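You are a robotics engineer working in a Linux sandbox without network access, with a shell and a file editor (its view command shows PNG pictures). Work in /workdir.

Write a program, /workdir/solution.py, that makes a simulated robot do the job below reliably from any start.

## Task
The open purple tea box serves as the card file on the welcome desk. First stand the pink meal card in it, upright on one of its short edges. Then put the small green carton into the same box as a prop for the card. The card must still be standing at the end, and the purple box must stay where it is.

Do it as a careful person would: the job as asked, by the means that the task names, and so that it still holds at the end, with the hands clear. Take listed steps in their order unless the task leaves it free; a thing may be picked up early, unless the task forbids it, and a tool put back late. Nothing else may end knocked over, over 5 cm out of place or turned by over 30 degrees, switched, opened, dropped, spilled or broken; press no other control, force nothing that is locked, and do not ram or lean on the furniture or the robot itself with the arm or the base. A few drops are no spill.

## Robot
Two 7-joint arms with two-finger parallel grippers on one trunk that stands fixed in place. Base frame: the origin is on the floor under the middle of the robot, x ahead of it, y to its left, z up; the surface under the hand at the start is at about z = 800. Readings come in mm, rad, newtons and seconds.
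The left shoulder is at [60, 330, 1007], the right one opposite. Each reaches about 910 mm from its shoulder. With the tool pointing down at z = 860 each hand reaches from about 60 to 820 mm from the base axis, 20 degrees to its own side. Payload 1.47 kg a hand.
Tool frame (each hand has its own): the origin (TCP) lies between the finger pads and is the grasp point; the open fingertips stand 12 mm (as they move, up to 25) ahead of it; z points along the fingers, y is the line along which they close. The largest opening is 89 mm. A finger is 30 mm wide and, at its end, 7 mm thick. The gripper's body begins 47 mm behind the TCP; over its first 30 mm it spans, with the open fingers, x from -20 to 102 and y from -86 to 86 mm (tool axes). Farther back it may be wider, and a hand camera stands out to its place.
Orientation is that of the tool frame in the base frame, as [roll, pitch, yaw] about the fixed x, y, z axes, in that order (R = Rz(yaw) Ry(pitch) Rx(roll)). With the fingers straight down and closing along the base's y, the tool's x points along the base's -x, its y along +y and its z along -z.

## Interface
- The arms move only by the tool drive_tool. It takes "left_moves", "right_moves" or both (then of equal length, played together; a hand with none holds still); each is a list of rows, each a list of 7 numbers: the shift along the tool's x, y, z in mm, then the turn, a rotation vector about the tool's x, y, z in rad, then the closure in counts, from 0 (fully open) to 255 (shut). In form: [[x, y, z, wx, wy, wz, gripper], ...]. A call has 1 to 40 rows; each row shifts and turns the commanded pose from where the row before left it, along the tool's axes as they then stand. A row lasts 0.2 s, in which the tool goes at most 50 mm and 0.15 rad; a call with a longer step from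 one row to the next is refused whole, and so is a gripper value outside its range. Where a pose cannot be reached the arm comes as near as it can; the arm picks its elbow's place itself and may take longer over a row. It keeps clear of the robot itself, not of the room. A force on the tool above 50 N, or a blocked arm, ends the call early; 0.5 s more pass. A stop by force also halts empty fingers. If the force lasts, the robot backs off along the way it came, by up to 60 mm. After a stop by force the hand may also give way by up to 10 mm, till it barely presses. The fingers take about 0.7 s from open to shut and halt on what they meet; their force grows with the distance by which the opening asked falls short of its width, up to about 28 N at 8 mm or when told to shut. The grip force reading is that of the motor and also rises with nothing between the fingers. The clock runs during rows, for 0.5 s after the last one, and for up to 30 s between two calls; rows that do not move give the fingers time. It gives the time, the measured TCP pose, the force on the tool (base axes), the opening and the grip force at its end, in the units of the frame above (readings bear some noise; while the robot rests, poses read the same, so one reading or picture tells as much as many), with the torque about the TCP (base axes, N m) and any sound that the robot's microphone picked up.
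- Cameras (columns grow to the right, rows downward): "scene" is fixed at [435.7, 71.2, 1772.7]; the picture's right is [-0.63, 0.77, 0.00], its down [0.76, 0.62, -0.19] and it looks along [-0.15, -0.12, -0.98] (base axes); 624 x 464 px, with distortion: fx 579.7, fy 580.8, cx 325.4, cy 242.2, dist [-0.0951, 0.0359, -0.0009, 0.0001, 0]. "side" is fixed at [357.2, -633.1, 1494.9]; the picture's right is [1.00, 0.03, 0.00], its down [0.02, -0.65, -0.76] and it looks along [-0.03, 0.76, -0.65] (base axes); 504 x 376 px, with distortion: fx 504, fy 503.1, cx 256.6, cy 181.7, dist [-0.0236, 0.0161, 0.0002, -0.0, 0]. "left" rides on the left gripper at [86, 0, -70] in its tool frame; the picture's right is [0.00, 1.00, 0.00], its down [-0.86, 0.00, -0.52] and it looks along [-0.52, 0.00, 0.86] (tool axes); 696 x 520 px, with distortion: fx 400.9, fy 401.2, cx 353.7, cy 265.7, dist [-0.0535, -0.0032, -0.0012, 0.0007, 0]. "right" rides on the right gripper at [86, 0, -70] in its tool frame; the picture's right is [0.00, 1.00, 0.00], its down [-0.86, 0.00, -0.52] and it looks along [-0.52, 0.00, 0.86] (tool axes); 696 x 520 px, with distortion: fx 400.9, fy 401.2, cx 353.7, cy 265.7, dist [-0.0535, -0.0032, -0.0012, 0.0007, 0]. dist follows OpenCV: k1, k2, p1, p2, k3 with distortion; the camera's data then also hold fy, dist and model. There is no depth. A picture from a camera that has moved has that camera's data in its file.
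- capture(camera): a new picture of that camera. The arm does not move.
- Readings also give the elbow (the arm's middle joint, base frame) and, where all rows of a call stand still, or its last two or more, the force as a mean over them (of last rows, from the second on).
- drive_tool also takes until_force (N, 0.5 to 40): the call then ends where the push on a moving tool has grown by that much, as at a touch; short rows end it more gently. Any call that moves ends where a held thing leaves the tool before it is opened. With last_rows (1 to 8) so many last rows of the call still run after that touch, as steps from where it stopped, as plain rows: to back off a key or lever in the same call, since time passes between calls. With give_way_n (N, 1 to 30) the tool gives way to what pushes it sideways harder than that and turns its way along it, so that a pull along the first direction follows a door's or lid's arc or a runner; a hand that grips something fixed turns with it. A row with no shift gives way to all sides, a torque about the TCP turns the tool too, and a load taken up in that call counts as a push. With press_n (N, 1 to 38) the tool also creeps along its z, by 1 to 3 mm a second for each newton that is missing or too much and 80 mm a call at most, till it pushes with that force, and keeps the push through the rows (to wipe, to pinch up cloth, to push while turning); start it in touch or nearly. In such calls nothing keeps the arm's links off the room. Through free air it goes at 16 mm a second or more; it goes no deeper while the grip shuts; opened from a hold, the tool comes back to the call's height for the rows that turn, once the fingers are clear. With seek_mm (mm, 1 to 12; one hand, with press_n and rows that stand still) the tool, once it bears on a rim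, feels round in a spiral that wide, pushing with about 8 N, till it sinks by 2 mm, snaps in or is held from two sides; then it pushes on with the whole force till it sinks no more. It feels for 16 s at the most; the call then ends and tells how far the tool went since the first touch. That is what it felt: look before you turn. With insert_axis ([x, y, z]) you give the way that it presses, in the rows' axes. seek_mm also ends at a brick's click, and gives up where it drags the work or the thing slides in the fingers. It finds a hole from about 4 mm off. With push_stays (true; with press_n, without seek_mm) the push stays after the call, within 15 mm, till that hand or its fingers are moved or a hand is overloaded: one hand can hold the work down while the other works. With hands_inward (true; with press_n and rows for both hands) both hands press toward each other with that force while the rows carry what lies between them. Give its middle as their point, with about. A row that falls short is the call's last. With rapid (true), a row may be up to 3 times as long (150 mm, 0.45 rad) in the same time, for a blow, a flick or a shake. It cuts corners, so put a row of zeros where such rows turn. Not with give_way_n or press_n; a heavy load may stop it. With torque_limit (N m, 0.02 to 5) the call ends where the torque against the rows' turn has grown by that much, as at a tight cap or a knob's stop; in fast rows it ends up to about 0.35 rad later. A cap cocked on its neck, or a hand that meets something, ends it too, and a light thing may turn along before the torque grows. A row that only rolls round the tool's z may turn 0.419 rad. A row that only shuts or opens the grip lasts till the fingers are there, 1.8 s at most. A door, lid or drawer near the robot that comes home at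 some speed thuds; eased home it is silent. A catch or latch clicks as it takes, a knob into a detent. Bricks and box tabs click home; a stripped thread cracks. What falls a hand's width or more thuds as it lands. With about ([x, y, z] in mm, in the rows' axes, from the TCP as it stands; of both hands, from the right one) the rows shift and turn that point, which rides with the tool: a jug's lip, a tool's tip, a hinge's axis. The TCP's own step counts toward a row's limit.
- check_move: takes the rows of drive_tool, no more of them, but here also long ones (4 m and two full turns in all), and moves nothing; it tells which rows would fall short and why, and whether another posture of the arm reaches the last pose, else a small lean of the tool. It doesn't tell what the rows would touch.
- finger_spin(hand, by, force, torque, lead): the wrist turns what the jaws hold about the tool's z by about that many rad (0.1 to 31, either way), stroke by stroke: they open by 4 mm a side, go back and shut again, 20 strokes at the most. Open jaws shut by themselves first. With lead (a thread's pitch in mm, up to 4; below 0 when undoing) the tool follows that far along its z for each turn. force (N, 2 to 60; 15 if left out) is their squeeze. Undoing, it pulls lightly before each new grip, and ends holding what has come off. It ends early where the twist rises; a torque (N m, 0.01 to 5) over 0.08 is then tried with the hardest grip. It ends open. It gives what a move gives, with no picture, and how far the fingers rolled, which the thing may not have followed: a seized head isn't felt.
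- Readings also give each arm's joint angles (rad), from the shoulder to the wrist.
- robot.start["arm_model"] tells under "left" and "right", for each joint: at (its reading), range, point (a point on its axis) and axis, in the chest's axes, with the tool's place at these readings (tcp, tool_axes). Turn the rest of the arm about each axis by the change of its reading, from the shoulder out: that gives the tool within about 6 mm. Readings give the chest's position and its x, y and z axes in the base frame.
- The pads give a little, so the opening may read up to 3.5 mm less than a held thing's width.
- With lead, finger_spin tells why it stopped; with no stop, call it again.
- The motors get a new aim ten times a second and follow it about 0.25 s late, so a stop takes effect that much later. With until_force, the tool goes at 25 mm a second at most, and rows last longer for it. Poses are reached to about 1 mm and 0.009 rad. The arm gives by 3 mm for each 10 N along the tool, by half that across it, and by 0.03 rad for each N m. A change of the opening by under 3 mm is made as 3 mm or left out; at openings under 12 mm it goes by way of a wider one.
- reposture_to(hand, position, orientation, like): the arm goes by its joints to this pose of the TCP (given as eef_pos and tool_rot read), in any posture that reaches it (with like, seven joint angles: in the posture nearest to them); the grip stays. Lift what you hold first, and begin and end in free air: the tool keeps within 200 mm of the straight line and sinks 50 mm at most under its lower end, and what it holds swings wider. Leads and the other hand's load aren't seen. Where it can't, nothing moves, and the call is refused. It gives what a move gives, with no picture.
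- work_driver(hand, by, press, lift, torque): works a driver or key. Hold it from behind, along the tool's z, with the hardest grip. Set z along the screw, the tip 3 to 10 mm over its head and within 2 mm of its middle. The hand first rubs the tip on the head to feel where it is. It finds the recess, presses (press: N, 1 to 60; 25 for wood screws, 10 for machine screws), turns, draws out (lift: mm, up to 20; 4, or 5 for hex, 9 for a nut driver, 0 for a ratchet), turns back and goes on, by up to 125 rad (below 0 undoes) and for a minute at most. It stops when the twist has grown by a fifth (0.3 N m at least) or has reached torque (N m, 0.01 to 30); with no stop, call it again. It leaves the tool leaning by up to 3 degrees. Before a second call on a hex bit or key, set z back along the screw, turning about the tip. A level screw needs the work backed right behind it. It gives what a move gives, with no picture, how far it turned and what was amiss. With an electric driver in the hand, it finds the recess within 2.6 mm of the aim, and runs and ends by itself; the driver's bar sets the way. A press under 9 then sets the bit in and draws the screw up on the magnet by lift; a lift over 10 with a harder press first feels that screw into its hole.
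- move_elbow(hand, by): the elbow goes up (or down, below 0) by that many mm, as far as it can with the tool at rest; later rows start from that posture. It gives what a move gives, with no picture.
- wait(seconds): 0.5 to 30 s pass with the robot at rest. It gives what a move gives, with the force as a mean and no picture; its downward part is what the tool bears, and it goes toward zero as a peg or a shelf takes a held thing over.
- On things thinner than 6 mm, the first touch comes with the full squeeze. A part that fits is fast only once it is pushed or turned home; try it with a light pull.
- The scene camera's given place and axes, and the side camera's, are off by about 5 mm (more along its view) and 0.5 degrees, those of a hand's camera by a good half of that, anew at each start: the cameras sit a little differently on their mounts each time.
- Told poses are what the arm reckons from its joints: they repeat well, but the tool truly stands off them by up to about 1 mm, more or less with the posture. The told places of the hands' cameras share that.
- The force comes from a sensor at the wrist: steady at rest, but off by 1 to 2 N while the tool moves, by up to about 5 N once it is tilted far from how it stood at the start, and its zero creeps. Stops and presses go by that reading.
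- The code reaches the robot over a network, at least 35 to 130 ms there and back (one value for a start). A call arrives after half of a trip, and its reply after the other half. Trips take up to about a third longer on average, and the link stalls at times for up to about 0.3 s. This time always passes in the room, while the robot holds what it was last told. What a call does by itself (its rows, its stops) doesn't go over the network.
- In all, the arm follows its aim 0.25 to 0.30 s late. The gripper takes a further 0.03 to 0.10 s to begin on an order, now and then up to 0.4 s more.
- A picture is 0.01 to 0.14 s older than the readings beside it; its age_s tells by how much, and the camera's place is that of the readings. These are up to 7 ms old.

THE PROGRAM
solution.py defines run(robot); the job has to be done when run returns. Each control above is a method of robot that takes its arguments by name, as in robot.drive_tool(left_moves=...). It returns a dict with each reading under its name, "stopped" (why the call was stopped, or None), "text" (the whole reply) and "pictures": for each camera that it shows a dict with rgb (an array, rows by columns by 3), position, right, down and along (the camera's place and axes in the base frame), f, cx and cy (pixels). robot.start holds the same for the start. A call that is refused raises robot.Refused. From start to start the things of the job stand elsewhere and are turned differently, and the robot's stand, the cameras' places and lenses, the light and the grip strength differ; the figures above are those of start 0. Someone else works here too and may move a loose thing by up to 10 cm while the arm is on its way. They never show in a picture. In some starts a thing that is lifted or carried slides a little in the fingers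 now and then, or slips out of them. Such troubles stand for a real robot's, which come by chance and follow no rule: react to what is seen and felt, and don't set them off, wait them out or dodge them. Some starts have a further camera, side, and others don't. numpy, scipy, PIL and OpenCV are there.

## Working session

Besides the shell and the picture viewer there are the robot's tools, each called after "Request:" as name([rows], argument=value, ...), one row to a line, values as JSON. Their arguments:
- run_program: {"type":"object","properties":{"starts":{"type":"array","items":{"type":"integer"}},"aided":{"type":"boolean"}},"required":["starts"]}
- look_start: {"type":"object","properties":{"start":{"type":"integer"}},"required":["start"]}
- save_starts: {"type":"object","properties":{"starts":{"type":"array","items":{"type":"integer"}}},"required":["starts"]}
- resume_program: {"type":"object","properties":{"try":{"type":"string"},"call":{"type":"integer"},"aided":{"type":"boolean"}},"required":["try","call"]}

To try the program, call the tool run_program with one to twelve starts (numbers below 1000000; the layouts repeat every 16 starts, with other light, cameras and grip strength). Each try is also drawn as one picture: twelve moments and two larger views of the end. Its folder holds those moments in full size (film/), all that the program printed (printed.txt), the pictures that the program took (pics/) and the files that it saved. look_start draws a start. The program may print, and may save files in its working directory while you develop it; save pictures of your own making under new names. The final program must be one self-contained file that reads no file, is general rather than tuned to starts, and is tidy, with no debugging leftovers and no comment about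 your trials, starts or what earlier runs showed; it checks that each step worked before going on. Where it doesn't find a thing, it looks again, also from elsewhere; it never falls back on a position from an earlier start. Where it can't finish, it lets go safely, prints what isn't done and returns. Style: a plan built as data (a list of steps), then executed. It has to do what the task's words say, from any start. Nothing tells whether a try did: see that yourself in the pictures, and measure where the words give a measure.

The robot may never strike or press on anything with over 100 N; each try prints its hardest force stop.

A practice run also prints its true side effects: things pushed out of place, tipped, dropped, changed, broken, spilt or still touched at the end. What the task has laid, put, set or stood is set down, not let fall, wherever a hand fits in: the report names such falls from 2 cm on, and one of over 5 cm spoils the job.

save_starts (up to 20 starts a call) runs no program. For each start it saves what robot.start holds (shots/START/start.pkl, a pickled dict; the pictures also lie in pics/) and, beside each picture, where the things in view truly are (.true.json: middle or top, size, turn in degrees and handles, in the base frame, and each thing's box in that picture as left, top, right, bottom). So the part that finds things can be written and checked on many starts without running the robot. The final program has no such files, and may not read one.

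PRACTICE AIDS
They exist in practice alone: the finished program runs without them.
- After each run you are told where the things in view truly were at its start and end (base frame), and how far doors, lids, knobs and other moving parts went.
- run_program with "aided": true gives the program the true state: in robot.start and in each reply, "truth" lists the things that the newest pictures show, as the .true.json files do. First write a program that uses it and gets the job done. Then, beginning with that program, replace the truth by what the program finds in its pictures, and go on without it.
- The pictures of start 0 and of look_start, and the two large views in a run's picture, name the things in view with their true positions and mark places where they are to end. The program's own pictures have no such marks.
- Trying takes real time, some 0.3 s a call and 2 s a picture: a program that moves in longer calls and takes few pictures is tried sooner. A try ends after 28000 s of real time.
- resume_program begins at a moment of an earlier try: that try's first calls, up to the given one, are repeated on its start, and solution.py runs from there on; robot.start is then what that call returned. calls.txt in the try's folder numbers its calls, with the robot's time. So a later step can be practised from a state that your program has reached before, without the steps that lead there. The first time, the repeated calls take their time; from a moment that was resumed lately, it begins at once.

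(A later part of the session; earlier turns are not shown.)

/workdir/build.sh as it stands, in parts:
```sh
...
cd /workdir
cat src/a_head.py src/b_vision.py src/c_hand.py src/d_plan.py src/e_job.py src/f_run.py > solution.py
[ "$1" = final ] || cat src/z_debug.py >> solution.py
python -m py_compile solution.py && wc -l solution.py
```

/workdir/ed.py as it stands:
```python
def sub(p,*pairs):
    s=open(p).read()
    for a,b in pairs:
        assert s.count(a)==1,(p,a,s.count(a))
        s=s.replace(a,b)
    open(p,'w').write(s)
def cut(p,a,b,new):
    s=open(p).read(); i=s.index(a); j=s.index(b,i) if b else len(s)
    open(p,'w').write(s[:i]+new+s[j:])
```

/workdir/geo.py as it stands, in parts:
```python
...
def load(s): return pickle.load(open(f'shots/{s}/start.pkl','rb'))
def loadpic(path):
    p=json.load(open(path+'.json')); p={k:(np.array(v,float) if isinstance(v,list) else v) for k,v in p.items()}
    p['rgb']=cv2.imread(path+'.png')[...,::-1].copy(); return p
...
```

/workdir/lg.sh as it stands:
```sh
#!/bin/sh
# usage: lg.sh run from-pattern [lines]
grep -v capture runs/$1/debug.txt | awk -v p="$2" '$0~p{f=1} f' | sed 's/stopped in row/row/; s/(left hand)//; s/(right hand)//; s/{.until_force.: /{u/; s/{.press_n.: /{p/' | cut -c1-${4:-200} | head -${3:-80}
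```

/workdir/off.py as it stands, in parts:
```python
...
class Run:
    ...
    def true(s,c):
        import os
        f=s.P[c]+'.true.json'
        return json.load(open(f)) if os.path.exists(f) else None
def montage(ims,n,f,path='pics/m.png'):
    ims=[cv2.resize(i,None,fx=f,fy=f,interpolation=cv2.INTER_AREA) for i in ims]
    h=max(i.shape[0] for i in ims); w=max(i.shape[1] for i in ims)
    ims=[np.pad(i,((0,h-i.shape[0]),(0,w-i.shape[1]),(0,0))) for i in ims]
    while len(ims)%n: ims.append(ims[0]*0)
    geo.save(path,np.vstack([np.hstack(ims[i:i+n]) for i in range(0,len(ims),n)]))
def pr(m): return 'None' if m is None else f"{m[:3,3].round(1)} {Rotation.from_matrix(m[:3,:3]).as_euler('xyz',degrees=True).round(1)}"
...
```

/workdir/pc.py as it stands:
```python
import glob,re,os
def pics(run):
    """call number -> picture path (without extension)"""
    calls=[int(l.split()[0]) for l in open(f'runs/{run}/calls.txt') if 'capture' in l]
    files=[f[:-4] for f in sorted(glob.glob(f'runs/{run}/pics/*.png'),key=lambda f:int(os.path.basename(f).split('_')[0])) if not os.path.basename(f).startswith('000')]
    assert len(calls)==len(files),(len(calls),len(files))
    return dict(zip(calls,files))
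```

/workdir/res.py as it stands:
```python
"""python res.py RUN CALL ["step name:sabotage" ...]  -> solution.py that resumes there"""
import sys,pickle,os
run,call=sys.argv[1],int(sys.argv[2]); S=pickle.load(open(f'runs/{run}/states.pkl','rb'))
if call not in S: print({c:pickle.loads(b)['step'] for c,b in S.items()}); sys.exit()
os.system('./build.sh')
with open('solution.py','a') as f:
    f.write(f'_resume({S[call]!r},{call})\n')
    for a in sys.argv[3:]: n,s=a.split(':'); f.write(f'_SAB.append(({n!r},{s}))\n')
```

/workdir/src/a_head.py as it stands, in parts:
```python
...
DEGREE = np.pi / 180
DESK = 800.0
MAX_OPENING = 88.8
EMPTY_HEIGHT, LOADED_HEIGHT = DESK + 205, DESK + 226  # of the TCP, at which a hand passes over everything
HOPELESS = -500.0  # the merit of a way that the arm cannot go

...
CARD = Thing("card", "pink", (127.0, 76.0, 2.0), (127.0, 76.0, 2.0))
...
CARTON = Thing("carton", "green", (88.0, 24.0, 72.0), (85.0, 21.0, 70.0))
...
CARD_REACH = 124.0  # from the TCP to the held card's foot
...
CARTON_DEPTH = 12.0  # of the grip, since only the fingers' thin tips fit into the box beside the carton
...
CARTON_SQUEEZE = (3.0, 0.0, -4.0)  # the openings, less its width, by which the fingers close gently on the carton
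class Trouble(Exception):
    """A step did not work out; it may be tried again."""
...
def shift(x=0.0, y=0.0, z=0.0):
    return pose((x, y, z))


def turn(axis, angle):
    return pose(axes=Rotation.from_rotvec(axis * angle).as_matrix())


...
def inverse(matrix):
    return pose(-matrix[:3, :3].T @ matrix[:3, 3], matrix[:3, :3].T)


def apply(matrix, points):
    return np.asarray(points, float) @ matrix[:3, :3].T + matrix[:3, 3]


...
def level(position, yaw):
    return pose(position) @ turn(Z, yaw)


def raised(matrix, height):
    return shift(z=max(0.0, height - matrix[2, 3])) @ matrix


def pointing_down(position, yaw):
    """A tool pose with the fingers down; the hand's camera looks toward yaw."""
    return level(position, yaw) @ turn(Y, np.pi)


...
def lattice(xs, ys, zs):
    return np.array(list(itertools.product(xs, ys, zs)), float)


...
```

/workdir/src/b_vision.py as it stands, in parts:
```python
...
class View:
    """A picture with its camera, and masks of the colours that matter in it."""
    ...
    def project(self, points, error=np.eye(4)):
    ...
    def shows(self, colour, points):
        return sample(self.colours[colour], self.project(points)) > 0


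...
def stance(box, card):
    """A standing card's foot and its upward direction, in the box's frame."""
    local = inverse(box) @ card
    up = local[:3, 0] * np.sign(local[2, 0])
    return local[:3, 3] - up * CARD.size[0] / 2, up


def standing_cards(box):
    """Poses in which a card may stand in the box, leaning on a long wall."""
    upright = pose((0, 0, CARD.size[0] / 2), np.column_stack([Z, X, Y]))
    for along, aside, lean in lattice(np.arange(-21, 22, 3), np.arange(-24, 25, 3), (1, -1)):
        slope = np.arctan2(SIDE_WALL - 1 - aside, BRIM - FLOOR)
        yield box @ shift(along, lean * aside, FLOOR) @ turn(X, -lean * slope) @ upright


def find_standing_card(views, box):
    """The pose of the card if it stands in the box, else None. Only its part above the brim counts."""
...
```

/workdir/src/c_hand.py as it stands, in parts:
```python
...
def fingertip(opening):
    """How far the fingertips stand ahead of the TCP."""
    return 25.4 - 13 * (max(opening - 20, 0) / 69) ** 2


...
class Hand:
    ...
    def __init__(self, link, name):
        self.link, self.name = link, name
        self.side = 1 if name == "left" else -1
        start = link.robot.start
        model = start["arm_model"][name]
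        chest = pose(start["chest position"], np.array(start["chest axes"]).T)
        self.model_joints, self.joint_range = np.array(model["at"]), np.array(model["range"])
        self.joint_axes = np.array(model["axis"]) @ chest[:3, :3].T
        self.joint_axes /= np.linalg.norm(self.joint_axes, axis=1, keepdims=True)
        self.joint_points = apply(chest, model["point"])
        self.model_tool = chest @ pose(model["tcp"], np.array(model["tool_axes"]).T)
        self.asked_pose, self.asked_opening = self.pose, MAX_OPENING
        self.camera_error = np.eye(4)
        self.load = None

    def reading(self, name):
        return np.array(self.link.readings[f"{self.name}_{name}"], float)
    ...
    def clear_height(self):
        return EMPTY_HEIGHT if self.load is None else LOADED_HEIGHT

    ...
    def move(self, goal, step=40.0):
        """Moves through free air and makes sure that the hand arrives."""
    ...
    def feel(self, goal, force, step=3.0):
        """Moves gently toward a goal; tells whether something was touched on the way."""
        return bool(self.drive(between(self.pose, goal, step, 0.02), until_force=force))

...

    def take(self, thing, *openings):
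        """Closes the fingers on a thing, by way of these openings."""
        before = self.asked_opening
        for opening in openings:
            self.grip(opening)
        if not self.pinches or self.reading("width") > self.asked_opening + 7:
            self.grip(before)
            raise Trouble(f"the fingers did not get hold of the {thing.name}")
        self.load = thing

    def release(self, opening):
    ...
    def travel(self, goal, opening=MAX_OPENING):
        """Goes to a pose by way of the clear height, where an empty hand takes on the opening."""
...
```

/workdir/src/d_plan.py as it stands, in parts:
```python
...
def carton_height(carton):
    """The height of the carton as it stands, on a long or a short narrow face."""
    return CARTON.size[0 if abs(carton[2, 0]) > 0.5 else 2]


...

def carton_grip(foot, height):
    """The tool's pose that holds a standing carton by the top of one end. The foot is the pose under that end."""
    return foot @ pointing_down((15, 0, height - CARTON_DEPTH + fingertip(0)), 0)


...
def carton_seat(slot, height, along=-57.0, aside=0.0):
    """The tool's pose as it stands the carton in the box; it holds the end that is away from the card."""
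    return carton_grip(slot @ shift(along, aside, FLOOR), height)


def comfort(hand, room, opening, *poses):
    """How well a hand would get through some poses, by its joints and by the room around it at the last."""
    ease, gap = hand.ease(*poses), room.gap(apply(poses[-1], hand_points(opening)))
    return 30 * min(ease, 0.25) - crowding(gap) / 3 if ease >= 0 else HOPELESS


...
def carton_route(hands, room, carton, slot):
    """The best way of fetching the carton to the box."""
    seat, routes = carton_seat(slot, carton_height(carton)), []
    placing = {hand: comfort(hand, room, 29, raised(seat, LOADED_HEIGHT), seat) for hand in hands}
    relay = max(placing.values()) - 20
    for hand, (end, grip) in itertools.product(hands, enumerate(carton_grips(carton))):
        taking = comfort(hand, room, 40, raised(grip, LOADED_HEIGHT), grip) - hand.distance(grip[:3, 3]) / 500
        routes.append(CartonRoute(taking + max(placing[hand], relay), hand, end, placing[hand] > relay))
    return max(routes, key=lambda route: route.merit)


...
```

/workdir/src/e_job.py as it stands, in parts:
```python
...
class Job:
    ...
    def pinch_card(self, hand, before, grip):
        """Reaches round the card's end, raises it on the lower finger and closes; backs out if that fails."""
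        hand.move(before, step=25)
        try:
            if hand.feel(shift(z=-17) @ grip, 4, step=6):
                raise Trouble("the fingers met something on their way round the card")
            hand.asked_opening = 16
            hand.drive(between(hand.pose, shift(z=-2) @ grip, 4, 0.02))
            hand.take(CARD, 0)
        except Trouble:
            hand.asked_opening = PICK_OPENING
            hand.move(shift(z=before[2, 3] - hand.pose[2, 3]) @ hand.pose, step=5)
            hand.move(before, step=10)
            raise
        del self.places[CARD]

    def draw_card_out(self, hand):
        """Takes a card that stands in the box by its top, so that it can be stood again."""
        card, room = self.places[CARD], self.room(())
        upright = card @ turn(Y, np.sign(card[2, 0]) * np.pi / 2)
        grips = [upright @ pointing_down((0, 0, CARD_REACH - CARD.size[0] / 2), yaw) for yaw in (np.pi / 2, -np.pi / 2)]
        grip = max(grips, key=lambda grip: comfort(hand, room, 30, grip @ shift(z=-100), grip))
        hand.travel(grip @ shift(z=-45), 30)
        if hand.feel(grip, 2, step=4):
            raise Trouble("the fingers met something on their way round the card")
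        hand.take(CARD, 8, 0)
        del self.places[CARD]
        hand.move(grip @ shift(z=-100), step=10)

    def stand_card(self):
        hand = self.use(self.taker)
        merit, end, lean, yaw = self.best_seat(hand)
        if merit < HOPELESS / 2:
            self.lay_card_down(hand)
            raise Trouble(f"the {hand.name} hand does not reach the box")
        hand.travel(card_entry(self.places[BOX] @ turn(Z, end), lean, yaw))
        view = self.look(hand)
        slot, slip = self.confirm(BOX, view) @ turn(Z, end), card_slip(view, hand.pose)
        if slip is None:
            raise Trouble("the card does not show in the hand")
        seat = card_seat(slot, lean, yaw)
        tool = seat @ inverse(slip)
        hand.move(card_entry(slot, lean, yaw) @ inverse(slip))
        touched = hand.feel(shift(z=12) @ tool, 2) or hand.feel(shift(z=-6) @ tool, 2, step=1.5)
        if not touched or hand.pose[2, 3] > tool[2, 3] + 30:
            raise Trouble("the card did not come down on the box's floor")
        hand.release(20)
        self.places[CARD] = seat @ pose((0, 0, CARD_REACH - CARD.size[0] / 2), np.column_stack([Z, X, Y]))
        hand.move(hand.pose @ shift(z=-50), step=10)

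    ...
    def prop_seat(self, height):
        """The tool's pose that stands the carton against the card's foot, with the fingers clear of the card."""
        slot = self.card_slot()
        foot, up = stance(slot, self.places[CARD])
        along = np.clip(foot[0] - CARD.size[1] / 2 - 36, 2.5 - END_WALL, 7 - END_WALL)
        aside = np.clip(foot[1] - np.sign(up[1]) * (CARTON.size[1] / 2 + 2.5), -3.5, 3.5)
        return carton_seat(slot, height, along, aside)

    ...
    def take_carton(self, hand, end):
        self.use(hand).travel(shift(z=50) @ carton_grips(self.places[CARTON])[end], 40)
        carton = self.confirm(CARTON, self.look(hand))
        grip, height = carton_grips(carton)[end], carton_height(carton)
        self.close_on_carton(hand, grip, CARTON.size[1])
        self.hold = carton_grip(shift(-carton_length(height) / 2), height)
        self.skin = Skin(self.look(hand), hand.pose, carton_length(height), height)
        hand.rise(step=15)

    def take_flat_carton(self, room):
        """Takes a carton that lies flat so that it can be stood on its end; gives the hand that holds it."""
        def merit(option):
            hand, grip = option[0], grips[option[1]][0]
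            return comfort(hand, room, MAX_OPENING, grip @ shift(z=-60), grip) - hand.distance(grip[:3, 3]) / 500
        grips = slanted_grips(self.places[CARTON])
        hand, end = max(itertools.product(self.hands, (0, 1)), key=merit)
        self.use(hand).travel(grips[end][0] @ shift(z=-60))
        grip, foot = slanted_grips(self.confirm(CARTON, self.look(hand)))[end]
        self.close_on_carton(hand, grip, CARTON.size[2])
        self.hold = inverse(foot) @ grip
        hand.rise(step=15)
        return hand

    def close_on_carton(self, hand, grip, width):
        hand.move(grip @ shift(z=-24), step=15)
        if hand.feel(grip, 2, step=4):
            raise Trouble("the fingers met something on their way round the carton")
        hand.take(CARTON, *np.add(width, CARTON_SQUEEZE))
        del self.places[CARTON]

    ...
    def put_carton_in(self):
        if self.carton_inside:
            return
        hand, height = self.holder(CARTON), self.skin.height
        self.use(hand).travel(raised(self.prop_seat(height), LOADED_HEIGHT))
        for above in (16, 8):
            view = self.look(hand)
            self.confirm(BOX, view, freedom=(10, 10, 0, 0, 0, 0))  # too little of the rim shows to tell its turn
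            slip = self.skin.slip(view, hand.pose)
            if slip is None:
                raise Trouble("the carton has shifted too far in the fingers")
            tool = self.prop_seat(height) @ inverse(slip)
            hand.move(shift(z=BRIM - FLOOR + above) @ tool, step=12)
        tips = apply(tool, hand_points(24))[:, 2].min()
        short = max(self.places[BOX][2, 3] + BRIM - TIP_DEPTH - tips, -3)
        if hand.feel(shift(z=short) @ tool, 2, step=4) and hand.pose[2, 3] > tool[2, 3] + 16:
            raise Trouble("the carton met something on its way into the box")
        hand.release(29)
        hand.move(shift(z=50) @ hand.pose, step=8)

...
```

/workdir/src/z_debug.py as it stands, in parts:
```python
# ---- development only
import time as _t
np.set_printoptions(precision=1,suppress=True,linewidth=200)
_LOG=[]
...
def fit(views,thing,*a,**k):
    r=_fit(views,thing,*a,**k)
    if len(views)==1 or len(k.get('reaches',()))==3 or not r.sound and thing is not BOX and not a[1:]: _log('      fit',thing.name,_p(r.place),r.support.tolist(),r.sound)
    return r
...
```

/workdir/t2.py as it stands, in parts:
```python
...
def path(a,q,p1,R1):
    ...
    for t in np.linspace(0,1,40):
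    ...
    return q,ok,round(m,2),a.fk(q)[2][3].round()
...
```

Request:
resume_program(try="027_start6", call=159, aided=true)

```text
start 6: the program ran to its end; ended at 559 s after 444 calls; force stops 0; side effects: none; picture: runs/028_start6/film.png
truly, at the start (base frame, mm): meal card middle [392.0, 227.0, 801.0], turned 174.0 degrees; tea box top [526.0, 120.0, 803.0], turned -98.0 degrees; stock cube box middle [446.0, -45.0, 836.0], turned -83.0 degrees; tea box middle [526.0, 120.0, 839.0], turned -98.0 degrees; rubber stamp middle [580.0, 241.0, 839.0], turned -90.0 degrees; coin middle [420.0, 450.0, 805.0], turned 90.0 degrees
truly, at the end (base frame, mm): meal card middle [539.0, 136.0, 854.0], turned -6.0 degrees; tea box top [529.0, 119.0, 803.0], turned -96.0 degrees; stock cube box middle [381.0, 122.0, 844.0], turned 176.0 degrees; tea box middle [529.0, 119.0, 839.0], turned -96.0 degrees; ticket tray middle [400.0, -319.0, 810.0], turned -90.0 degrees; coin middle [420.0, 450.0, 805.0], turned 90.0 degrees; coin middle [420.0, 500.0, 805.0], turned 90.0 degrees; coin dish middle [420.0, 500.0, 804.0], turned -90.0 degrees; coin middle [420.0, 550.0, 805.0], turned 90.0 degrees; rubber stamp middle [580.0, 241.0, 839.0], turned -90.0 degrees; meal ticket printer print button middle [678.0, -305.0, 888.0], slid to -0.0 (shut 0.0, open 4.0)
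truly, parts that move: meal ticket printer print button slides from 0 (shut) to 4 (open) mm: -0 at the start, -0 to -0 on the way, -0 at the end; sanitiser pump slides from 0 (shut) to 13 (open) mm: -0 at the start, -0 to -0 on the way, -0 at the end; top welcome desk drawer slides from 0 (shut) to 468 (open) mm: 0 at the start, 0 to 0 on the way, 0 at the end; guest counter reset button slides from 0 (shut) to 4 (open) mm: -0 at the start, -0 to -0 on the way, -0 at the end; guest counter count button slides from 0 (shut) to 4 (open) mm: -0 at the start, -0 to -0 on the way, -0 at the end; meal ticket printer lid turns from 0 (shut) to 100 (open) degrees: -0 at the start, -0 to -0 on the way, -0 at the end; right welcome desk door turns from 0 (shut) to 108 (open) degrees: 0 at the start, 0 to 0 on the way, 0 at the end
solution.py:1483: UserWarning: Gimbal lock detected. Setting third angle to zero since it is not possible to uniquely determine all angles.
  t=_t.time(); r=f(*a,**k); _log(' ',name,show(r,*a),f'({_t.time()-t:.1f}s)'); return r
solution.py:1066: UserWarning: Gimbal lock detected. Setting third angle to zero since it is not possible to uniquely determine all angles.
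  found = fit(views, thing, self.places[thing], freedom, reaches=(12, 7, 4))
put the carton in the box: the carton met something on its way into the box
check the card: the card does not stand in the box
bring the card within grasp: the card does not come into view
bring the card within grasp: the card cannot be made out
bring the card within grasp: the card cannot be made out
bring the card within grasp: the card cannot be made out
bring the card within grasp: the card cannot be made out
pick up the card: the left hand cannot get to [ 602.  129. 1005.]
pick up the card: the left hand cannot get to [ 602.  128. 1005.]
bring the card within grasp: the card cannot be made out
bring the card within grasp: the card cannot be made out
bring the card within grasp: the card cannot be made out
Not done: bring the card within grasp; pick up the card; stand the card in the box; check the card; pick up the carton; put the carton in the box; check the result; take the hands away
```

```bash
cd /workdir && ./lg.sh 028_start6 "SABOTAGE" 110 175 | grep -v "fit \|arn" | sed -n 8,75p
```

```text
    178 l 5  t 174.2 [432.6, -44.6, 1004.3] w 0.0 F [0.4, 0.2, -0.4] el 1281 
    180 l 1  t 175.1 [447.1, -59.0, 1024.8] w 86.0 F [0.5, -0.1, 0.0] el 1270 
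    183 l 2  t 176.2 [398.7, -73.4, 1025.1] w 88.7 F [0.4, -0.1, -0.5] el 1281 
    186 l 13  t 179.6 [410.1, -59.3, 1024.5] w 88.7 F [0.1, 0.3, 0.0] el 1286 
  locate carton [397.1 -50.3 812. ] [90.   0.  96.9] TRUE [397.0, -50.0, 812.0] -83.0 tilt 90 (11.3s)
    189 l 18  t 184.6 [330.4, 359.5, 1120.1] w 88.7 F [0.1, -0.1, 0.0] el 1266 
    191 r 8  t 186.8 [406.5, -123.6, 1004.5] w 88.7 F [-1.2, -0.4, 0.9] el 1297 
    193 r 4  t 188.3 [405.9, -123.7, 867.6] w 88.7 F [-1.2, 0.1, 0.6] el 1302 
  confirm carton [396.2 -48.2 812. ] [90.   0.  96.9] TRUE [397.0, -50.0, 812.0] -83.0 tilt 90 (0.0s)
    196 r 3  t 189.6 [401.2, -95.3, 842.2] w 88.7 F [-1.4, -0.4, 0.6] el 1297 
    197 r 6 {u2} t 191.4 [400.2, -78.9, 825.8] w 88.7 F [-1.5, 0.2, 0.8] el 1293 
    198 r 2  t 192.5 [400.1, -78.9, 825.9] w 74.9 F [-1.5, 0.3, 0.5] el 1293 
    199 r 2  t 193.5 [400.1, -78.9, 825.8] w 72.0 F [-1.4, 0.3, 0.5] el 1293 
    200 r 2  t 194.7 [400.0, -78.9, 826.1] w 70.7 F [-2.0, -0.1, 2.3] el 1293 
    202 r 14  t 198.1 [400.6, -79.6, 1026.4] w 70.4 F [-1.5, 0.1, -0.7] el 1297 
  free_spot [371.4  70.3 874.7] [180.  45. 135.] (0.1s)
    206 r 13  t 202.2 [371.8, 71.6, 1026.3] w 70.4 F [-0.4, -0.5, -0.3] el 1270 
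    208 r 3  t 203.5 [372.0, 70.8, 909.6] w 70.4 F [-0.2, -0.3, 0.1] el 1253 
    209 r 14 {u2} t 206.8 [372.1, 70.1, 873.8] w 70.4 F [-0.4, -0.4, 1.0] el 1244 row 14 : TOUCH
    210 r 2  t 208.0 [371.2, 69.7, 873.6] w 88.0 F [-0.3, -0.5, 0.6] el 1245 
    212 r 5  t 209.6 [345.1, 94.5, 909.0] w 88.0 F [-0.2, -0.6, 0.5] el 1245 
    214 r 4  t 211.1 [344.7, 94.1, 1005.2] w 88.0 F [-0.4, -0.4, 0.2] el 1261 
    216 r 7  t 213.1 [373.8, 73.9, 1025.8] w 88.0 F [-0.1, 0.1, 0.2] el 1292 
    219 r 13  t 216.4 [390.7, 63.0, 1024.5] w 88.0 F [-0.4, 0.1, 0.4] el 1291 
  locate carton [381.4  61.6 844. ] [-44.5  90.    0. ] TRUE [382.0, 60.0, 844.0] 36.0 tilt 90 (13.0s)
    222 r 14  t 220.8 [331.2, -360.8, 1119.9] w 88.0 F [-0.3, -0.4, 0.6] el 1235 
    224 l 9  t 224.0 [366.8, 47.9, 1004.4] w 40.0 F [-0.3, -0.3, 0.1] el 1304 
    226 l 2  t 225.0 [366.7, 47.6, 951.1] w 40.0 F [0.4, 0.1, 0.3] el 1304 
  confirm carton [381.1  59.2 844. ] [-44.7  90.    0. ] TRUE [382.0, 60.0, 844.0] 36.0 tilt 90 (0.0s)
    229 l 2  t 227.0 [366.0, 43.8, 924.9] w 40.0 F [-0.1, 0.0, 0.0] el 1304 
    230 l 6 {u2} t 228.8 [366.3, 43.6, 901.8] w 40.0 F [0.2, -0.3, 0.2] el 1303 
    231 l 2  t 230.0 [366.2, 43.8, 901.5] w 27.2 F [0.2, -0.2, 0.2] el 1303 
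    232 l 2  t 230.9 [366.2, 43.7, 901.5] w 23.9 F [0.2, -0.1, 0.1] el 1303 
    233 l 2  t 231.9 [366.2, 43.7, 901.6] w 23.2 F [0.3, 0.0, 0.2] el 1303 
    236 l 9  t 234.4 [366.5, 43.8, 1026.4] w 23.2 F [0.1, 0.0, -1.0] el 1304 
  take_carton left 1 (35.4s)
STEP put the carton in the box call 236 real 444
    238 l 6  t 236.3 [519.1, 80.1, 1025.0] w 23.2 F [-0.1, 0.1, -0.8] el 1289 
  confirm box [525.4 121.5 839. ] [  0.    0.  -96.4] TRUE [526.0, 120.0, 839.0] -98.0 tilt 0 (0.0s)
  slip [-0.1  0.  -0.4] [0.  0.1 0. ] TRUE [522.0, 102.0, 968.0] 118.0 tilt 90 (0.7s)
    241 l 3  t 238.3 [519.1, 80.1, 994.3] w 23.2 F [0.1, 0.1, -1.0] el 1288 
  confirm box [525.2 121.7 839. ] [  0.    0.  -96.4] TRUE [526.0, 120.0, 839.0] -98.0 tilt 0 (0.0s)
  slip [-0.4  0.   0.1] [0.  0.1 0. ] TRUE [522.0, 102.0, 937.0] 99.0 tilt 90 (0.0s)
    244 l 1  t 239.2 [518.5, 79.3, 987.7] w 23.2 F [0.1, 0.0, -0.7] el 1287 
    245 l 22 {u2} t 241.8 [518.6, 79.1, 954.2] w 23.2 F [0.1, 0.3, -1.0] el 1284 row 10 : TOUCH
TROUBLE the carton met something on its way into the box
    247 l 3  t 243.1 [518.5, 79.3, 1025.8] w 23.2 F [0.4, 0.3, -1.0] el 1288 
  free_spot [381.3  99.2 901.4] [180.   0. -90.] (0.1s)
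    251 l 4  t 245.4 [380.8, 99.0, 1026.2] w 23.2 F [0.2, 0.0, -0.6] el 1302 
    253 l 3  t 246.7 [381.2, 99.4, 936.8] w 23.2 F [-0.1, 0.1, -0.6] el 1304 
    254 l 14 {u2} t 250.0 [381.3, 99.5, 901.7] w 23.2 F [-0.2, 0.3, 0.5] el 1304 row 14 : TOUCH
    255 l 2  t 251.2 [381.3, 99.5, 901.7] w 40.0 F [-0.2, 0.1, 0.3] el 1304 
    257 l 5  t 252.8 [381.0, 99.4, 951.7] w 40.0 F [0.0, 0.3, 0.2] el 1304 
STEP check the card call 257 real 492
    259 l 3  t 254.1 [381.9, 100.4, 1005.3] w 40.0 F [0.0, 0.2, 0.0] el 1303 
    261 l 7  t 256.1 [574.6, 79.9, 1039.6] w 88.4 F [0.2, 0.3, 0.3] el 1265 
    264 l 15  t 259.8 [468.3, 91.5, 1038.9] w 88.4 F [0.2, 0.4, 0.0] el 1301 
  confirm box [529.6 120.5 839. ] [  0.    0.  -96.6] TRUE [529.0, 119.0, 839.0] -96.0 tilt 0 (0.0s)
  inspect_box None inside False TRUE [539.0, 136.0, 854.0] -6.0 tilt 127 carton TRUE [381.0, 122.0, 844.0] 176.0 tilt 90 (13.2s)
TROUBLE the card does not stand in the box
STEP bring the card within grasp call 265 real 505
    267 l 15  t 263.8 [578.7, 77.5, 1040.1] w 88.4 F [0.0, 0.2, 0.3] el 1263 
    270 l 15  t 267.6 [472.2, 90.0, 1040.1] w 88.4 F [0.3, 0.2, 0.0] el 1301 
  confirm box [529.9 120.7 839. ] [  0.   0. -96.] TRUE [529.0, 119.0, 839.0] -96.0 tilt 0 (0.1s)
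  inspect_box None inside False TRUE [539.0, 136.0, 854.0] -6.0 tilt 127 carton TRUE [381.0, 122.0, 844.0] 176.0 tilt 90 (13.5s)
  best_seat left [21.8  3.1  1.   0. ] (0.7s)
  best_seat right [21.8  3.1  1.   0. ] (0.6s)
  search card [579.1 148.1 801. ] (3.5s)
```

```bash
cd /workdir && ls runs/028_start6/pics | grep png | tr '\n' ' ' | cut -c1-700; echo; grep capture runs/028_start6/calls.txt | awk '{print $1}' | tr '\n' ' ' | cut -c1-400; echo; grep -E "capture" runs/028_start6/debug.txt | head -26 | awk '{print $1 $4}' | tr '\n' ' '
```

```text
183_left.png 184_scene.png 185_side.png 188_scene.png 189_side.png 192_left.png 195_left.png 206_left.png 209_left.png 213_left.png 220_right.png 230_scene.png 231_side.png 245_right.png 248_right.png 256_left.png 263_left.png 269_left.png 272_left.png 278_scene.png 279_side.png 293_left.png 296_left.png 299_left.png 302_left.png 303_scene.png 304_side.png 307_left.png 310_left.png 311_scene.png 312_side.png 315_left.png 318_left.png 321_left.png 322_scene.png 323_side.png 326_left.png 329_left.png 332_left.png 335_left.png 338_left.png 342_left.png 343_scene.png 344_side.png 347_left.png 350_left.png 351_scene.png 352_side.png 355_left.png 358_left.png 361_left.png 362_scene.png 363_side.pn

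5 6 7 8 11 14 19 26 27 28 33 36 41 44 49 56 61 62 63 66 69 72 75 78 81 82 83 88 98 101 102 103 108 118 121 122 123 130 144 156 159 160 161 164 165 168 171 181 184 187 194 203 204 217 220 227 234 239 242 248 249 262 265 268 271 272 273 276 279 280 281 284 287 290 291 292 295 298 301 304 307 310 311 312 315 318 319 320 323 326 329 330 331 334 337 340 343 346 347 348 351 354 355 356 359 362 365 366 3

160'scene'} 161'side'} 164'scene'} 165'side'} 168'left'} 171'left'} 181'left'} 184'left'} 187'left'} 194'right'} 203'scene'} 204'side'} 217'right'} 220'right'} 227'left'} 234'left'} 239'left'} 242'left'} 248'scene'} 249'side'} 262'left'} 265'left'} 268'left'} 271'left'} 272'scene'} 273'side'} 
```

```bash
cd /workdir && sed -i 's/    assert len(calls)==len(files).*/    calls=calls[-len(files):]/' pc.py && cat > mv.py <<'E'
"""python mv.py RUN scale cols call call ..."""
from off import *
import sys
P=pc.pics(sys.argv[1]); montage([geo.gam(geo.loadpic(P[int(c)])['rgb'],.75) for c in sys.argv[4:]],int(sys.argv[3]),float(sys.argv[2]))
E
python mv.py 028_start6 .7 3 239 242 249 248 262 265
```

```text
(no output)
```

View /workdir/pics/m.png

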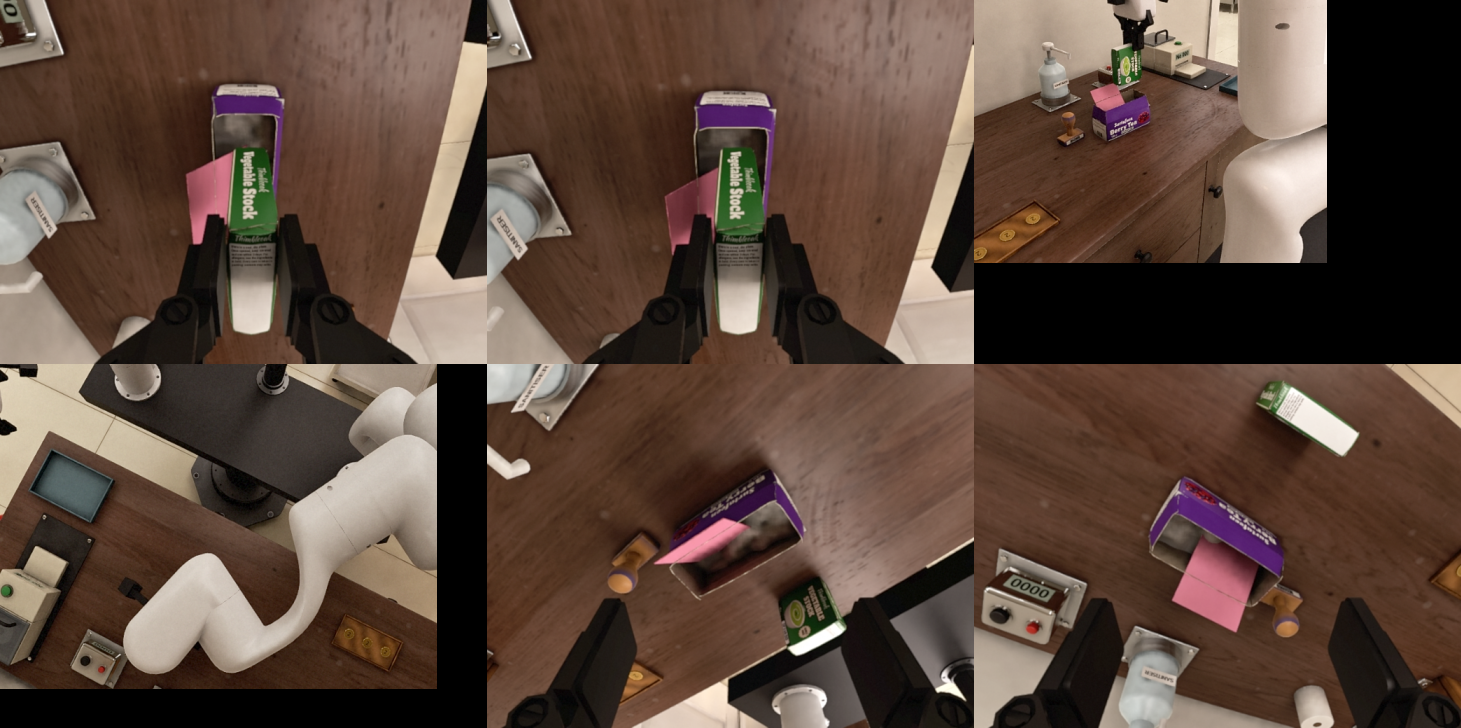

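```bash
cd /workdir && python - <<'E'
import pc,json,os
P=pc.pics('028_start6')
for c in sorted(P):
    if c<250 and os.path.exists(P[c]+'.true.json'):
        print(c,[(t['centre'],t.get('tilt')) for t in json.load(open(P[c]+'.true.json'))['things'] if t['name']=='meal card'])
E
python mv.py 028_start6 .6 3 187 204 217 220 227 234;  ./lg.sh 028_start6 "SABOTAGE" 12 175 | grep -v "fit \|arn"
```

```text
SABOTAGE
    167 l 12  t 162.9 [439.8, -57.5, 1024.6] w 88.7 F [0.1, 0.1, 0.2] el 1270 
    170 l 13  t 166.2 [462.3, -47.6, 1024.8] w 88.7 F [0.2, 0.1, 0.0] el 1272 
  locate carton [446.4 -44.3 836. ] [ 0.   0.  97.1] TRUE [446.0, -45.0, 836.0] -83.0 tilt 0 (12.9s)
    173 l 8  t 168.8 [481.1, -39.7, 1003.6] w 0.0 F [0.2, -0.1, 0.2] el 1263 
    175 l 3  t 170.0 [480.8, -40.3, 884.8] w 0.0 F [0.3, -0.1, 0.2] el 1244 
    176 l 10  t 172.6 [431.8, -45.5, 885.0] w 0.0 F [0.2, 0.1, -0.2] el 1262 
    178 l 5  t 174.2 [432.6, -44.6, 1004.3] w 0.0 F [0.4, 0.2, -0.4] el 1281 
    180 l 1  t 175.1 [447.1, -59.0, 1024.8] w 86.0 F [0.5, -0.1, 0.0] el 1270 
    183 l 2  t 176.2 [398.7, -73.4, 1025.1] w 88.7 F [0.4, -0.1, -0.5] el 1281 
    186 l 13  t 179.6 [410.1, -59.3, 1024.5] w 88.7 F [0.1, 0.3, 0.0] el 1286 
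  locate carton [397.1 -50.3 812. ] [90.   0.  96.9] TRUE [397.0, -50.0, 812.0] -83.0 tilt 90 (11.3s)
```

View /workdir/pics/m.png

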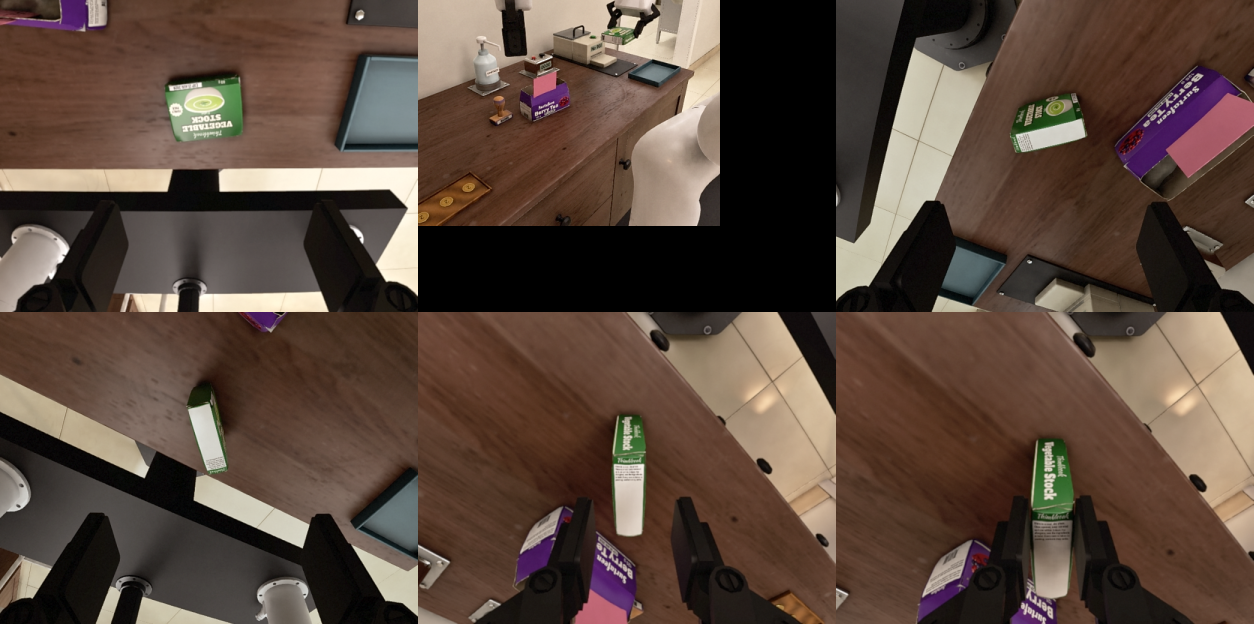

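```bash
cd /workdir && cat > t6.py <<'E'
from off import *
import pickle
S=pickle.loads(pickle.load(open('runs/027_start6/states.pkl','rb'))[159]); P=pc.pics('028_start6'); card=S['places']['card']
for c,h in ((217,1),(234,0),(239,0)):
    v=View(geo.loadpic(P[c]),S['hands'][h][0]); pts=lattice(np.arange(22,62,3),np.arange(-35,36,5),[0])
    px=v.project(apply(card,pts)); ins=(px[:,0]>0)&(px[:,0]<695)&(px[:,1]>0)&(px[:,1]<519)
    f=fit([v],CARD,card,(1,8,2,.06,.08,.015),reaches=(12,7,3))
    print(c,'in view',ins.mean(),'pink',v.shows('pink',apply(card,pts)).mean().round(2),f.support,stance(S['places']['box'],f.place)[0])
print('carton bottom at carrying height', LOADED_HEIGHT-fingertip(0)+CARTON_DEPTH-88, 'card top', apply(card,[63.5,0,0])[2])
E
python t6.py
```

```text
217 in view 0.9666666666666667 pink 0.97 [[69. 54.  0.]] [-17.9 -17.5 -37. ]
234 in view 0.0 pink 0.0 [[0. 0. 0.]] [-17.3 -17.1 -37. ]
239 in view 1.0 pink 0.0 [[0. 0. 0.]] [-17.3 -17.1 -37. ]
carton bottom at carrying height 924.6 card top 928.1974846391063
```

```bash
cd /workdir && cat > t6.py <<'E'
from off import *
import pickle
S=pickle.loads(pickle.load(open('runs/027_start6/states.pkl','rb'))[159]); P=pc.pics('028_start6')
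box=level((529.6,120.5,839),-96.3*DEGREE)
_f=fit
def fit(vs,*a,**k):
    r=_f(vs,*a,**k); print('   ',len(vs),stance(box,a[1])[0],stance(box,r.place)[0],np.degrees(np.arcsin(stance(box,r.place)[1][1])).round(1),r.support.tolist(),[apply(inverse(r.place),v.camera[:3,3])[2].round() for v in vs]); return r
import off; off.fit=fit
for cs in ((262,265),(268,271)):
    vs=[View(geo.loadpic(P[c]),S['hands'][0][0]) for c in cs]
    print(pr(find_standing_card(vs,box)))
E
python t6.py
```

```text
    2 [-15. -24. -36.] [-15.9 -25.3 -36.7] 35.0 [[39.0, 69.0, 0.0], [45.0, 0.0, 0.0]] [np.float64(-56.0), np.float64(-259.0)]
    2 [-15. -21. -36.] [-15.8 -22.2 -36.2] 33.8 [[30.0, 69.0, 0.0], [45.0, 0.0, 0.0]] [np.float64(-51.0), np.float64(-257.0)]
    2 [-15. -18. -36.] [-15.9 -19.7 -35.7] 32.8 [[33.0, 69.0, 0.0], [48.0, 0.0, 0.0]] [np.float64(-47.0), np.float64(-255.0)]
None
    2 [-15. -24. -36.] [-15.9 -27.1 -37. ] 35.6 [[48.0, 69.0, 0.0], [48.0, 45.0, 0.0]] [np.float64(-55.0), np.float64(-256.0)]
    2 [-15. -21. -36.] [-15.9 -22.6 -36. ] 33.9 [[42.0, 69.0, 0.0], [48.0, 0.0, 0.0]] [np.float64(-48.0), np.float64(-254.0)]
    2 [-15. -18. -36.] [-15.9 -20.  -35.5] 32.8 [[36.0, 69.0, 0.0], [48.0, 0.0, 0.0]] [np.float64(-43.0), np.float64(-252.0)]
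[541.2 135.3 853.6] [179.5 -54.4  -6.2]
```

```bash
cd /workdir && python - <<'E'
from ed import *
sub('src/b_vision.py',('np.arange(-24, 25, 3), (1, -1))','np.arange(-30, 25, 3), (1, -1))'))
sub('src/a_head.py',('''EMPTY_HEIGHT, LOADED_HEIGHT = DESK + 205, DESK + 226  # of the TCP, at which a hand passes over everything
''','''EMPTY_HEIGHT, CARD_HEIGHT = DESK + 205, DESK + 226  # of the TCP, at which a hand passes over everything
'''))
sub('src/c_hand.py',('''        self.load = None

    def reading''','''        self.load, self.carrying_height = None, EMPTY_HEIGHT

    def reading'''),('else LOADED_HEIGHT','else self.carrying_height'),
('''    def take(self, thing, *openings):''','''    def take(self, thing, carrying_height, *openings):'''),
('''        self.load = thing
''','''        self.load, self.carrying_height = thing, carrying_height
'''))
sub('src/d_plan.py',('''def carton_grip(foot, height):''','''def carrying_height(height):
    """The TCP's height at which a carton this high passes over the standing card."""
    return DESK + CARD.size[0] + 20 + height - CARTON_DEPTH + fingertip(0)


def carton_grip(foot, height):'''),
('''    seat, routes = carton_seat(slot, carton_height(carton)), []
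    placing = {hand: comfort(hand, room, 29, raised(seat, LOADED_HEIGHT), seat) for hand in hands}''','''    seat, high, routes = carton_seat(slot, carton_height(carton)), carrying_height(carton_height(carton)), []
    placing = {hand: comfort(hand, room, 29, raised(seat, high), seat) for hand in hands}'''),
('raised(grip, LOADED_HEIGHT)','raised(grip, high)'))
sub('src/e_job.py',('hand.take(CARD, 0)','hand.take(CARD, CARD_HEIGHT, 0)'),
('self.close_on_carton(hand, grip, CARTON.size[1])','self.close_on_carton(hand, grip, CARTON.size[1], height)'),
('self.close_on_carton(hand, grip, CARTON.size[2])','self.close_on_carton(hand, grip, CARTON.size[2], CARTON.size[2])'),
('def close_on_carton(self, hand, grip, width):','def close_on_carton(self, hand, grip, width, height):'),
('hand.take(CARTON, *np.add','hand.take(CARTON, carrying_height(height), *np.add'),
('raised(self.prop_seat(height), LOADED_HEIGHT)','raised(self.prop_seat(height), hand.clear_height)'))
cut('src/e_job.py','    def draw_card_out','    def stand_card','''    def draw_card_out(self, hand):
        """Takes a card that stands in the box by its top, so that it can be stood again.

        If it leans far, the open fingers first lead its top back over its foot.
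        """
        card, room = self.places[CARD], self.room(())
        foot = card @ turn(Y, np.sign(card[2, 0]) * np.pi / 2) @ shift(z=-CARD.size[0] / 2)
        lean, top = np.arcsin(foot[2, 0]), CARD.size[0] * Z
        righted = foot @ turn(Y, lean - np.clip(lean, -10 * DEGREE, 10 * DEGREE))
        grips = [righted @ pointing_down((0, 0, CARD_REACH), yaw) for yaw in (np.pi / 2, -np.pi / 2)]
        grip = max(grips, key=lambda grip: comfort(hand, room, 36, grip @ shift(z=-100), grip))
        astride = shift(*(apply(foot, top) - apply(righted, top))) @ grip @ shift(z=-10)
        hand.travel(astride @ shift(z=-35), 36)
        if hand.feel(astride, 2, step=4) or hand.feel(grip, 2):
            raise Trouble("the fingers met something on their way round the card")
        hand.take(CARD, CARD_HEIGHT, 20, 8, 0)
        del self.places[CARD]
        hand.move(grip @ shift(z=-100), step=10)

''')
E
grep -n LOADED src/*; python t6.py; python t.py | cut -c40-150
```

```text
    2 [-15. -27. -36.] [-16.  -28.7 -37.3] 36.5 [[45.0, 69.0, 0.0], [45.0, 69.0, 0.0]] [np.float64(-61.0), np.float64(-261.0)]
    2 [-15. -24. -36.] [-15.9 -25.3 -36.7] 35.0 [[39.0, 69.0, 0.0], [45.0, 0.0, 0.0]] [np.float64(-56.0), np.float64(-259.0)]
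    2 [-15. -30. -36.] [-15.9 -29.9 -36.7] 37.1 [[45.0, 69.0, 0.0], [45.0, 69.0, 0.0]] [np.float64(-64.0), np.float64(-262.0)]
[540.3 135.5 852.7] [179.6 -53.5  -6.2]
    2 [-15. -27. -36.] [-15.9 -28.9 -36.9] 36.4 [[48.0, 69.0, 0.0], [48.0, 69.0, 0.0]] [np.float64(-58.0), np.float64(-257.0)]
    2 [-15. -24. -36.] [-15.9 -27.1 -37. ] 35.6 [[48.0, 69.0, 0.0], [48.0, 45.0, 0.0]] [np.float64(-55.0), np.float64(-256.0)]
    2 [-15. -30. -36.] [-15.9 -29.9 -36.3] 37.0 [[48.0, 69.0, 0.0], [48.0, 69.0, 0.0]] [np.float64(-60.0), np.float64(-258.0)]
[540.1 135.4 853.2] [179.4 -53.6  -6.2]
.  34.6] | (533, 32) (array([533.1,  32. , 865.5]), array([ 19.6,  16. , -36.2]), array([0. , 8.9])) 0.2
.  34.6] | (533, 32) (array([533.1,  32.2, 865.5]), array([ 19.8,  16.2, -36.3]), array([0.1, 8.7])) 0.2
.  33.5] | (530, 30) (array([530.1,  30.5, 865.5]), array([ 12.4,  16.3, -36.3]), array([-0. ,  8.4])) 0.2
.] | (530, 30) (array([530.6,  30.5, 865.6]), array([ 13.8,  15.5, -36.1]), array([0.1, 8.6])) 0.2
.  33.6] | (536, 37) (array([535.3,  37.8, 865.4]), array([ 21. ,  20.4, -36.9]), array([-0.2,  4.8])) 0.2
.  33.5] | (537, 36) (array([537. ,  37.2, 865.5]), array([ 20.9,  18.7, -36.7]), array([-0.1,  6.1])) 0.2
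 0.  -94.2] | (538, 49) (array([536.6,  47.9, 864.8]), array([-17.9, -18.6, -37.4]), array([-0.1, -6.2])) 0.2
 0.  -94.3] | (538, 49) (array([536.4,  47.9, 864.4]), array([-18.7, -18.7, -37.7]), array([-0.1, -6.2])) 0.3
 0.  -93.5] | (485, 14) (array([483.6,  13.9, 865.4]), array([ 18.8, -16.8, -36.7]), array([ 0.2, -7. ])) 0.3
```

```bash
cd /workdir && python - <<'E'
from ed import *
sub('src/c_hand.py',('def take(self, thing, carrying_height, *openings):','def take(self, thing, openings, carrying_height):'))
sub('src/e_job.py',('hand.take(CARD, CARD_HEIGHT, 0)','hand.take(CARD, [0], CARD_HEIGHT)'),('hand.take(CARD, CARD_HEIGHT, 20, 8, 0)','hand.take(CARD, [20, 8, 0], CARD_HEIGHT)'),
('hand.take(CARTON, carrying_height(height), *np.add(width, CARTON_SQUEEZE))','hand.take(CARTON, np.add(width, CARTON_SQUEEZE), carrying_height(height))'))
sub('src/z_debug.py',('import time as _t\n','import time as _t, warnings; warnings.simplefilter("ignore",UserWarning)\n'))
E
python res.py 028_start6 265
```

```text
1564 solution.py
```

Request:
resume_program(try="028_start6", call=265, aided=true)

```text
start 6: the program ran to its end; ended at 370 s after 104 calls; force stops 0; side effects: none; picture: runs/029_start6/film.png
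truly, at the start (base frame, mm): meal card middle [392.0, 227.0, 801.0], turned 174.0 degrees; tea box top [526.0, 120.0, 803.0], turned -98.0 degrees; stock cube box middle [446.0, -45.0, 836.0], turned -83.0 degrees; tea box middle [526.0, 120.0, 839.0], turned -98.0 degrees; rubber stamp middle [580.0, 241.0, 839.0], turned -90.0 degrees; coin middle [420.0, 450.0, 805.0], turned 90.0 degrees
truly, at the end (base frame, mm): meal card middle [507.0, 142.0, 866.0], turned 174.0 degrees; tea box top [529.0, 119.0, 803.0], turned -96.0 degrees; stock cube box middle [525.0, 103.0, 847.0], turned -137.0 degrees; tea box middle [529.0, 119.0, 839.0], turned -96.0 degrees; ticket tray middle [400.0, -319.0, 810.0], turned -90.0 degrees; coin middle [420.0, 450.0, 805.0], turned 90.0 degrees; coin middle [420.0, 500.0, 805.0], turned 90.0 degrees; coin dish middle [420.0, 500.0, 804.0], turned -90.0 degrees; coin middle [420.0, 550.0, 805.0], turned 90.0 degrees; rubber stamp middle [580.0, 241.0, 839.0], turned -90.0 degrees; meal ticket printer print button middle [678.0, -305.0, 888.0], slid to -0.0 (shut 0.0, open 4.0)
truly, parts that move: sanitiser pump slides from 0 (shut) to 13 (open) mm: -0 at the start, -0 to -0 on the way, -0 at the end; guest counter reset button slides from 0 (shut) to 4 (open) mm: -0 at the start, -0 to -0 on the way, -0 at the end; guest counter count button slides from 0 (shut) to 4 (open) mm: -0 at the start, -0 to -0 on the way, -0 at the end; meal ticket printer print button slides from 0 (shut) to 4 (open) mm: -0 at the start, -0 to -0 on the way, -0 at the end; meal ticket printer lid turns from 0 (shut) to 100 (open) degrees: -0 at the start, -0 to -0 on the way, -0 at the end; top welcome desk drawer slides from 0 (shut) to 468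 (open) mm: 0 at the start, 0 to 0 on the way, 0 at the end; right welcome desk door turns from 0 (shut) to 108 (open) degrees: 0 at the start, 0 to 0 on the way, 0 at the end
pick up the carton: the carton is not where it was
The card stands in the box, and the carton props it.
```

```bash
cd /workdir && python sm.py 029; ./lg.sh 029_start6 "STEP pick up the carton" 22 170 | grep -v "^ *[0-9]"
```

```text
029_start6 
   insp -15,-29,36 cslip -0.8 
   insp -20,-18,-6 
   TROUBLE the carton is not where it was 
   insp -19,-18,-6 take_carton left 0  slip 5.1,2.0 slip 0.1,0.1 
   insp -20,-18,-6 in
STEP pick up the carton call 306 real 307
  locate carton [380.4 122.8 844. ] [-90.2  90.    0. ] TRUE [381.0, 122.0, 844.0] 176.0 tilt 90 (9.9s)
      fit carton [382.4 125.2 844. ] [-91.4  90.    0. ] [[153.0, 0.0, 0.0]] False
TROUBLE the carton is not where it was
STEP check the card call 319 real 331
      fit box [528.6 120.5 839. ] [  0.    0.  -95.8] [[162.0, 57.0, 0.0], [9.0, 57.0, 0.0]] True
  confirm box [528.6 120.5 839. ] [  0.    0.  -95.8] TRUE [529.0, 119.0, 839.0] -96.0 tilt 0 (0.0s)
      fit card [506.6 142.  865.2] [ -2.2 -84.2 175.8] [[84.0, 69.0, 0.0], [75.0, 69.0, 0.0]] True
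      fit card [506.6 142.  865.2] [ -2.3 -84.2 175.9] [[84.0, 69.0, 0.0], [75.0, 69.0, 0.0]] True
      fit card [506.5 142.1 865.2] [ -2.3 -84.3 175.9] [[84.0, 69.0, 0.0], [72.0, 69.0, 0.0]] True
  inspect_box foot [-19.4 -17.6 -37. ] lean [ 0.2 -5.8] inside False TRUE [507.0, 142.0, 866.0] 174.0 tilt 84 carton TRUE [381.0, 122.0, 844.0] 176.0 tilt 90 (14.2s)
STEP pick up the carton call 325 real 345
  search carton [382.4 120.6 836. ] (1.8s)
```

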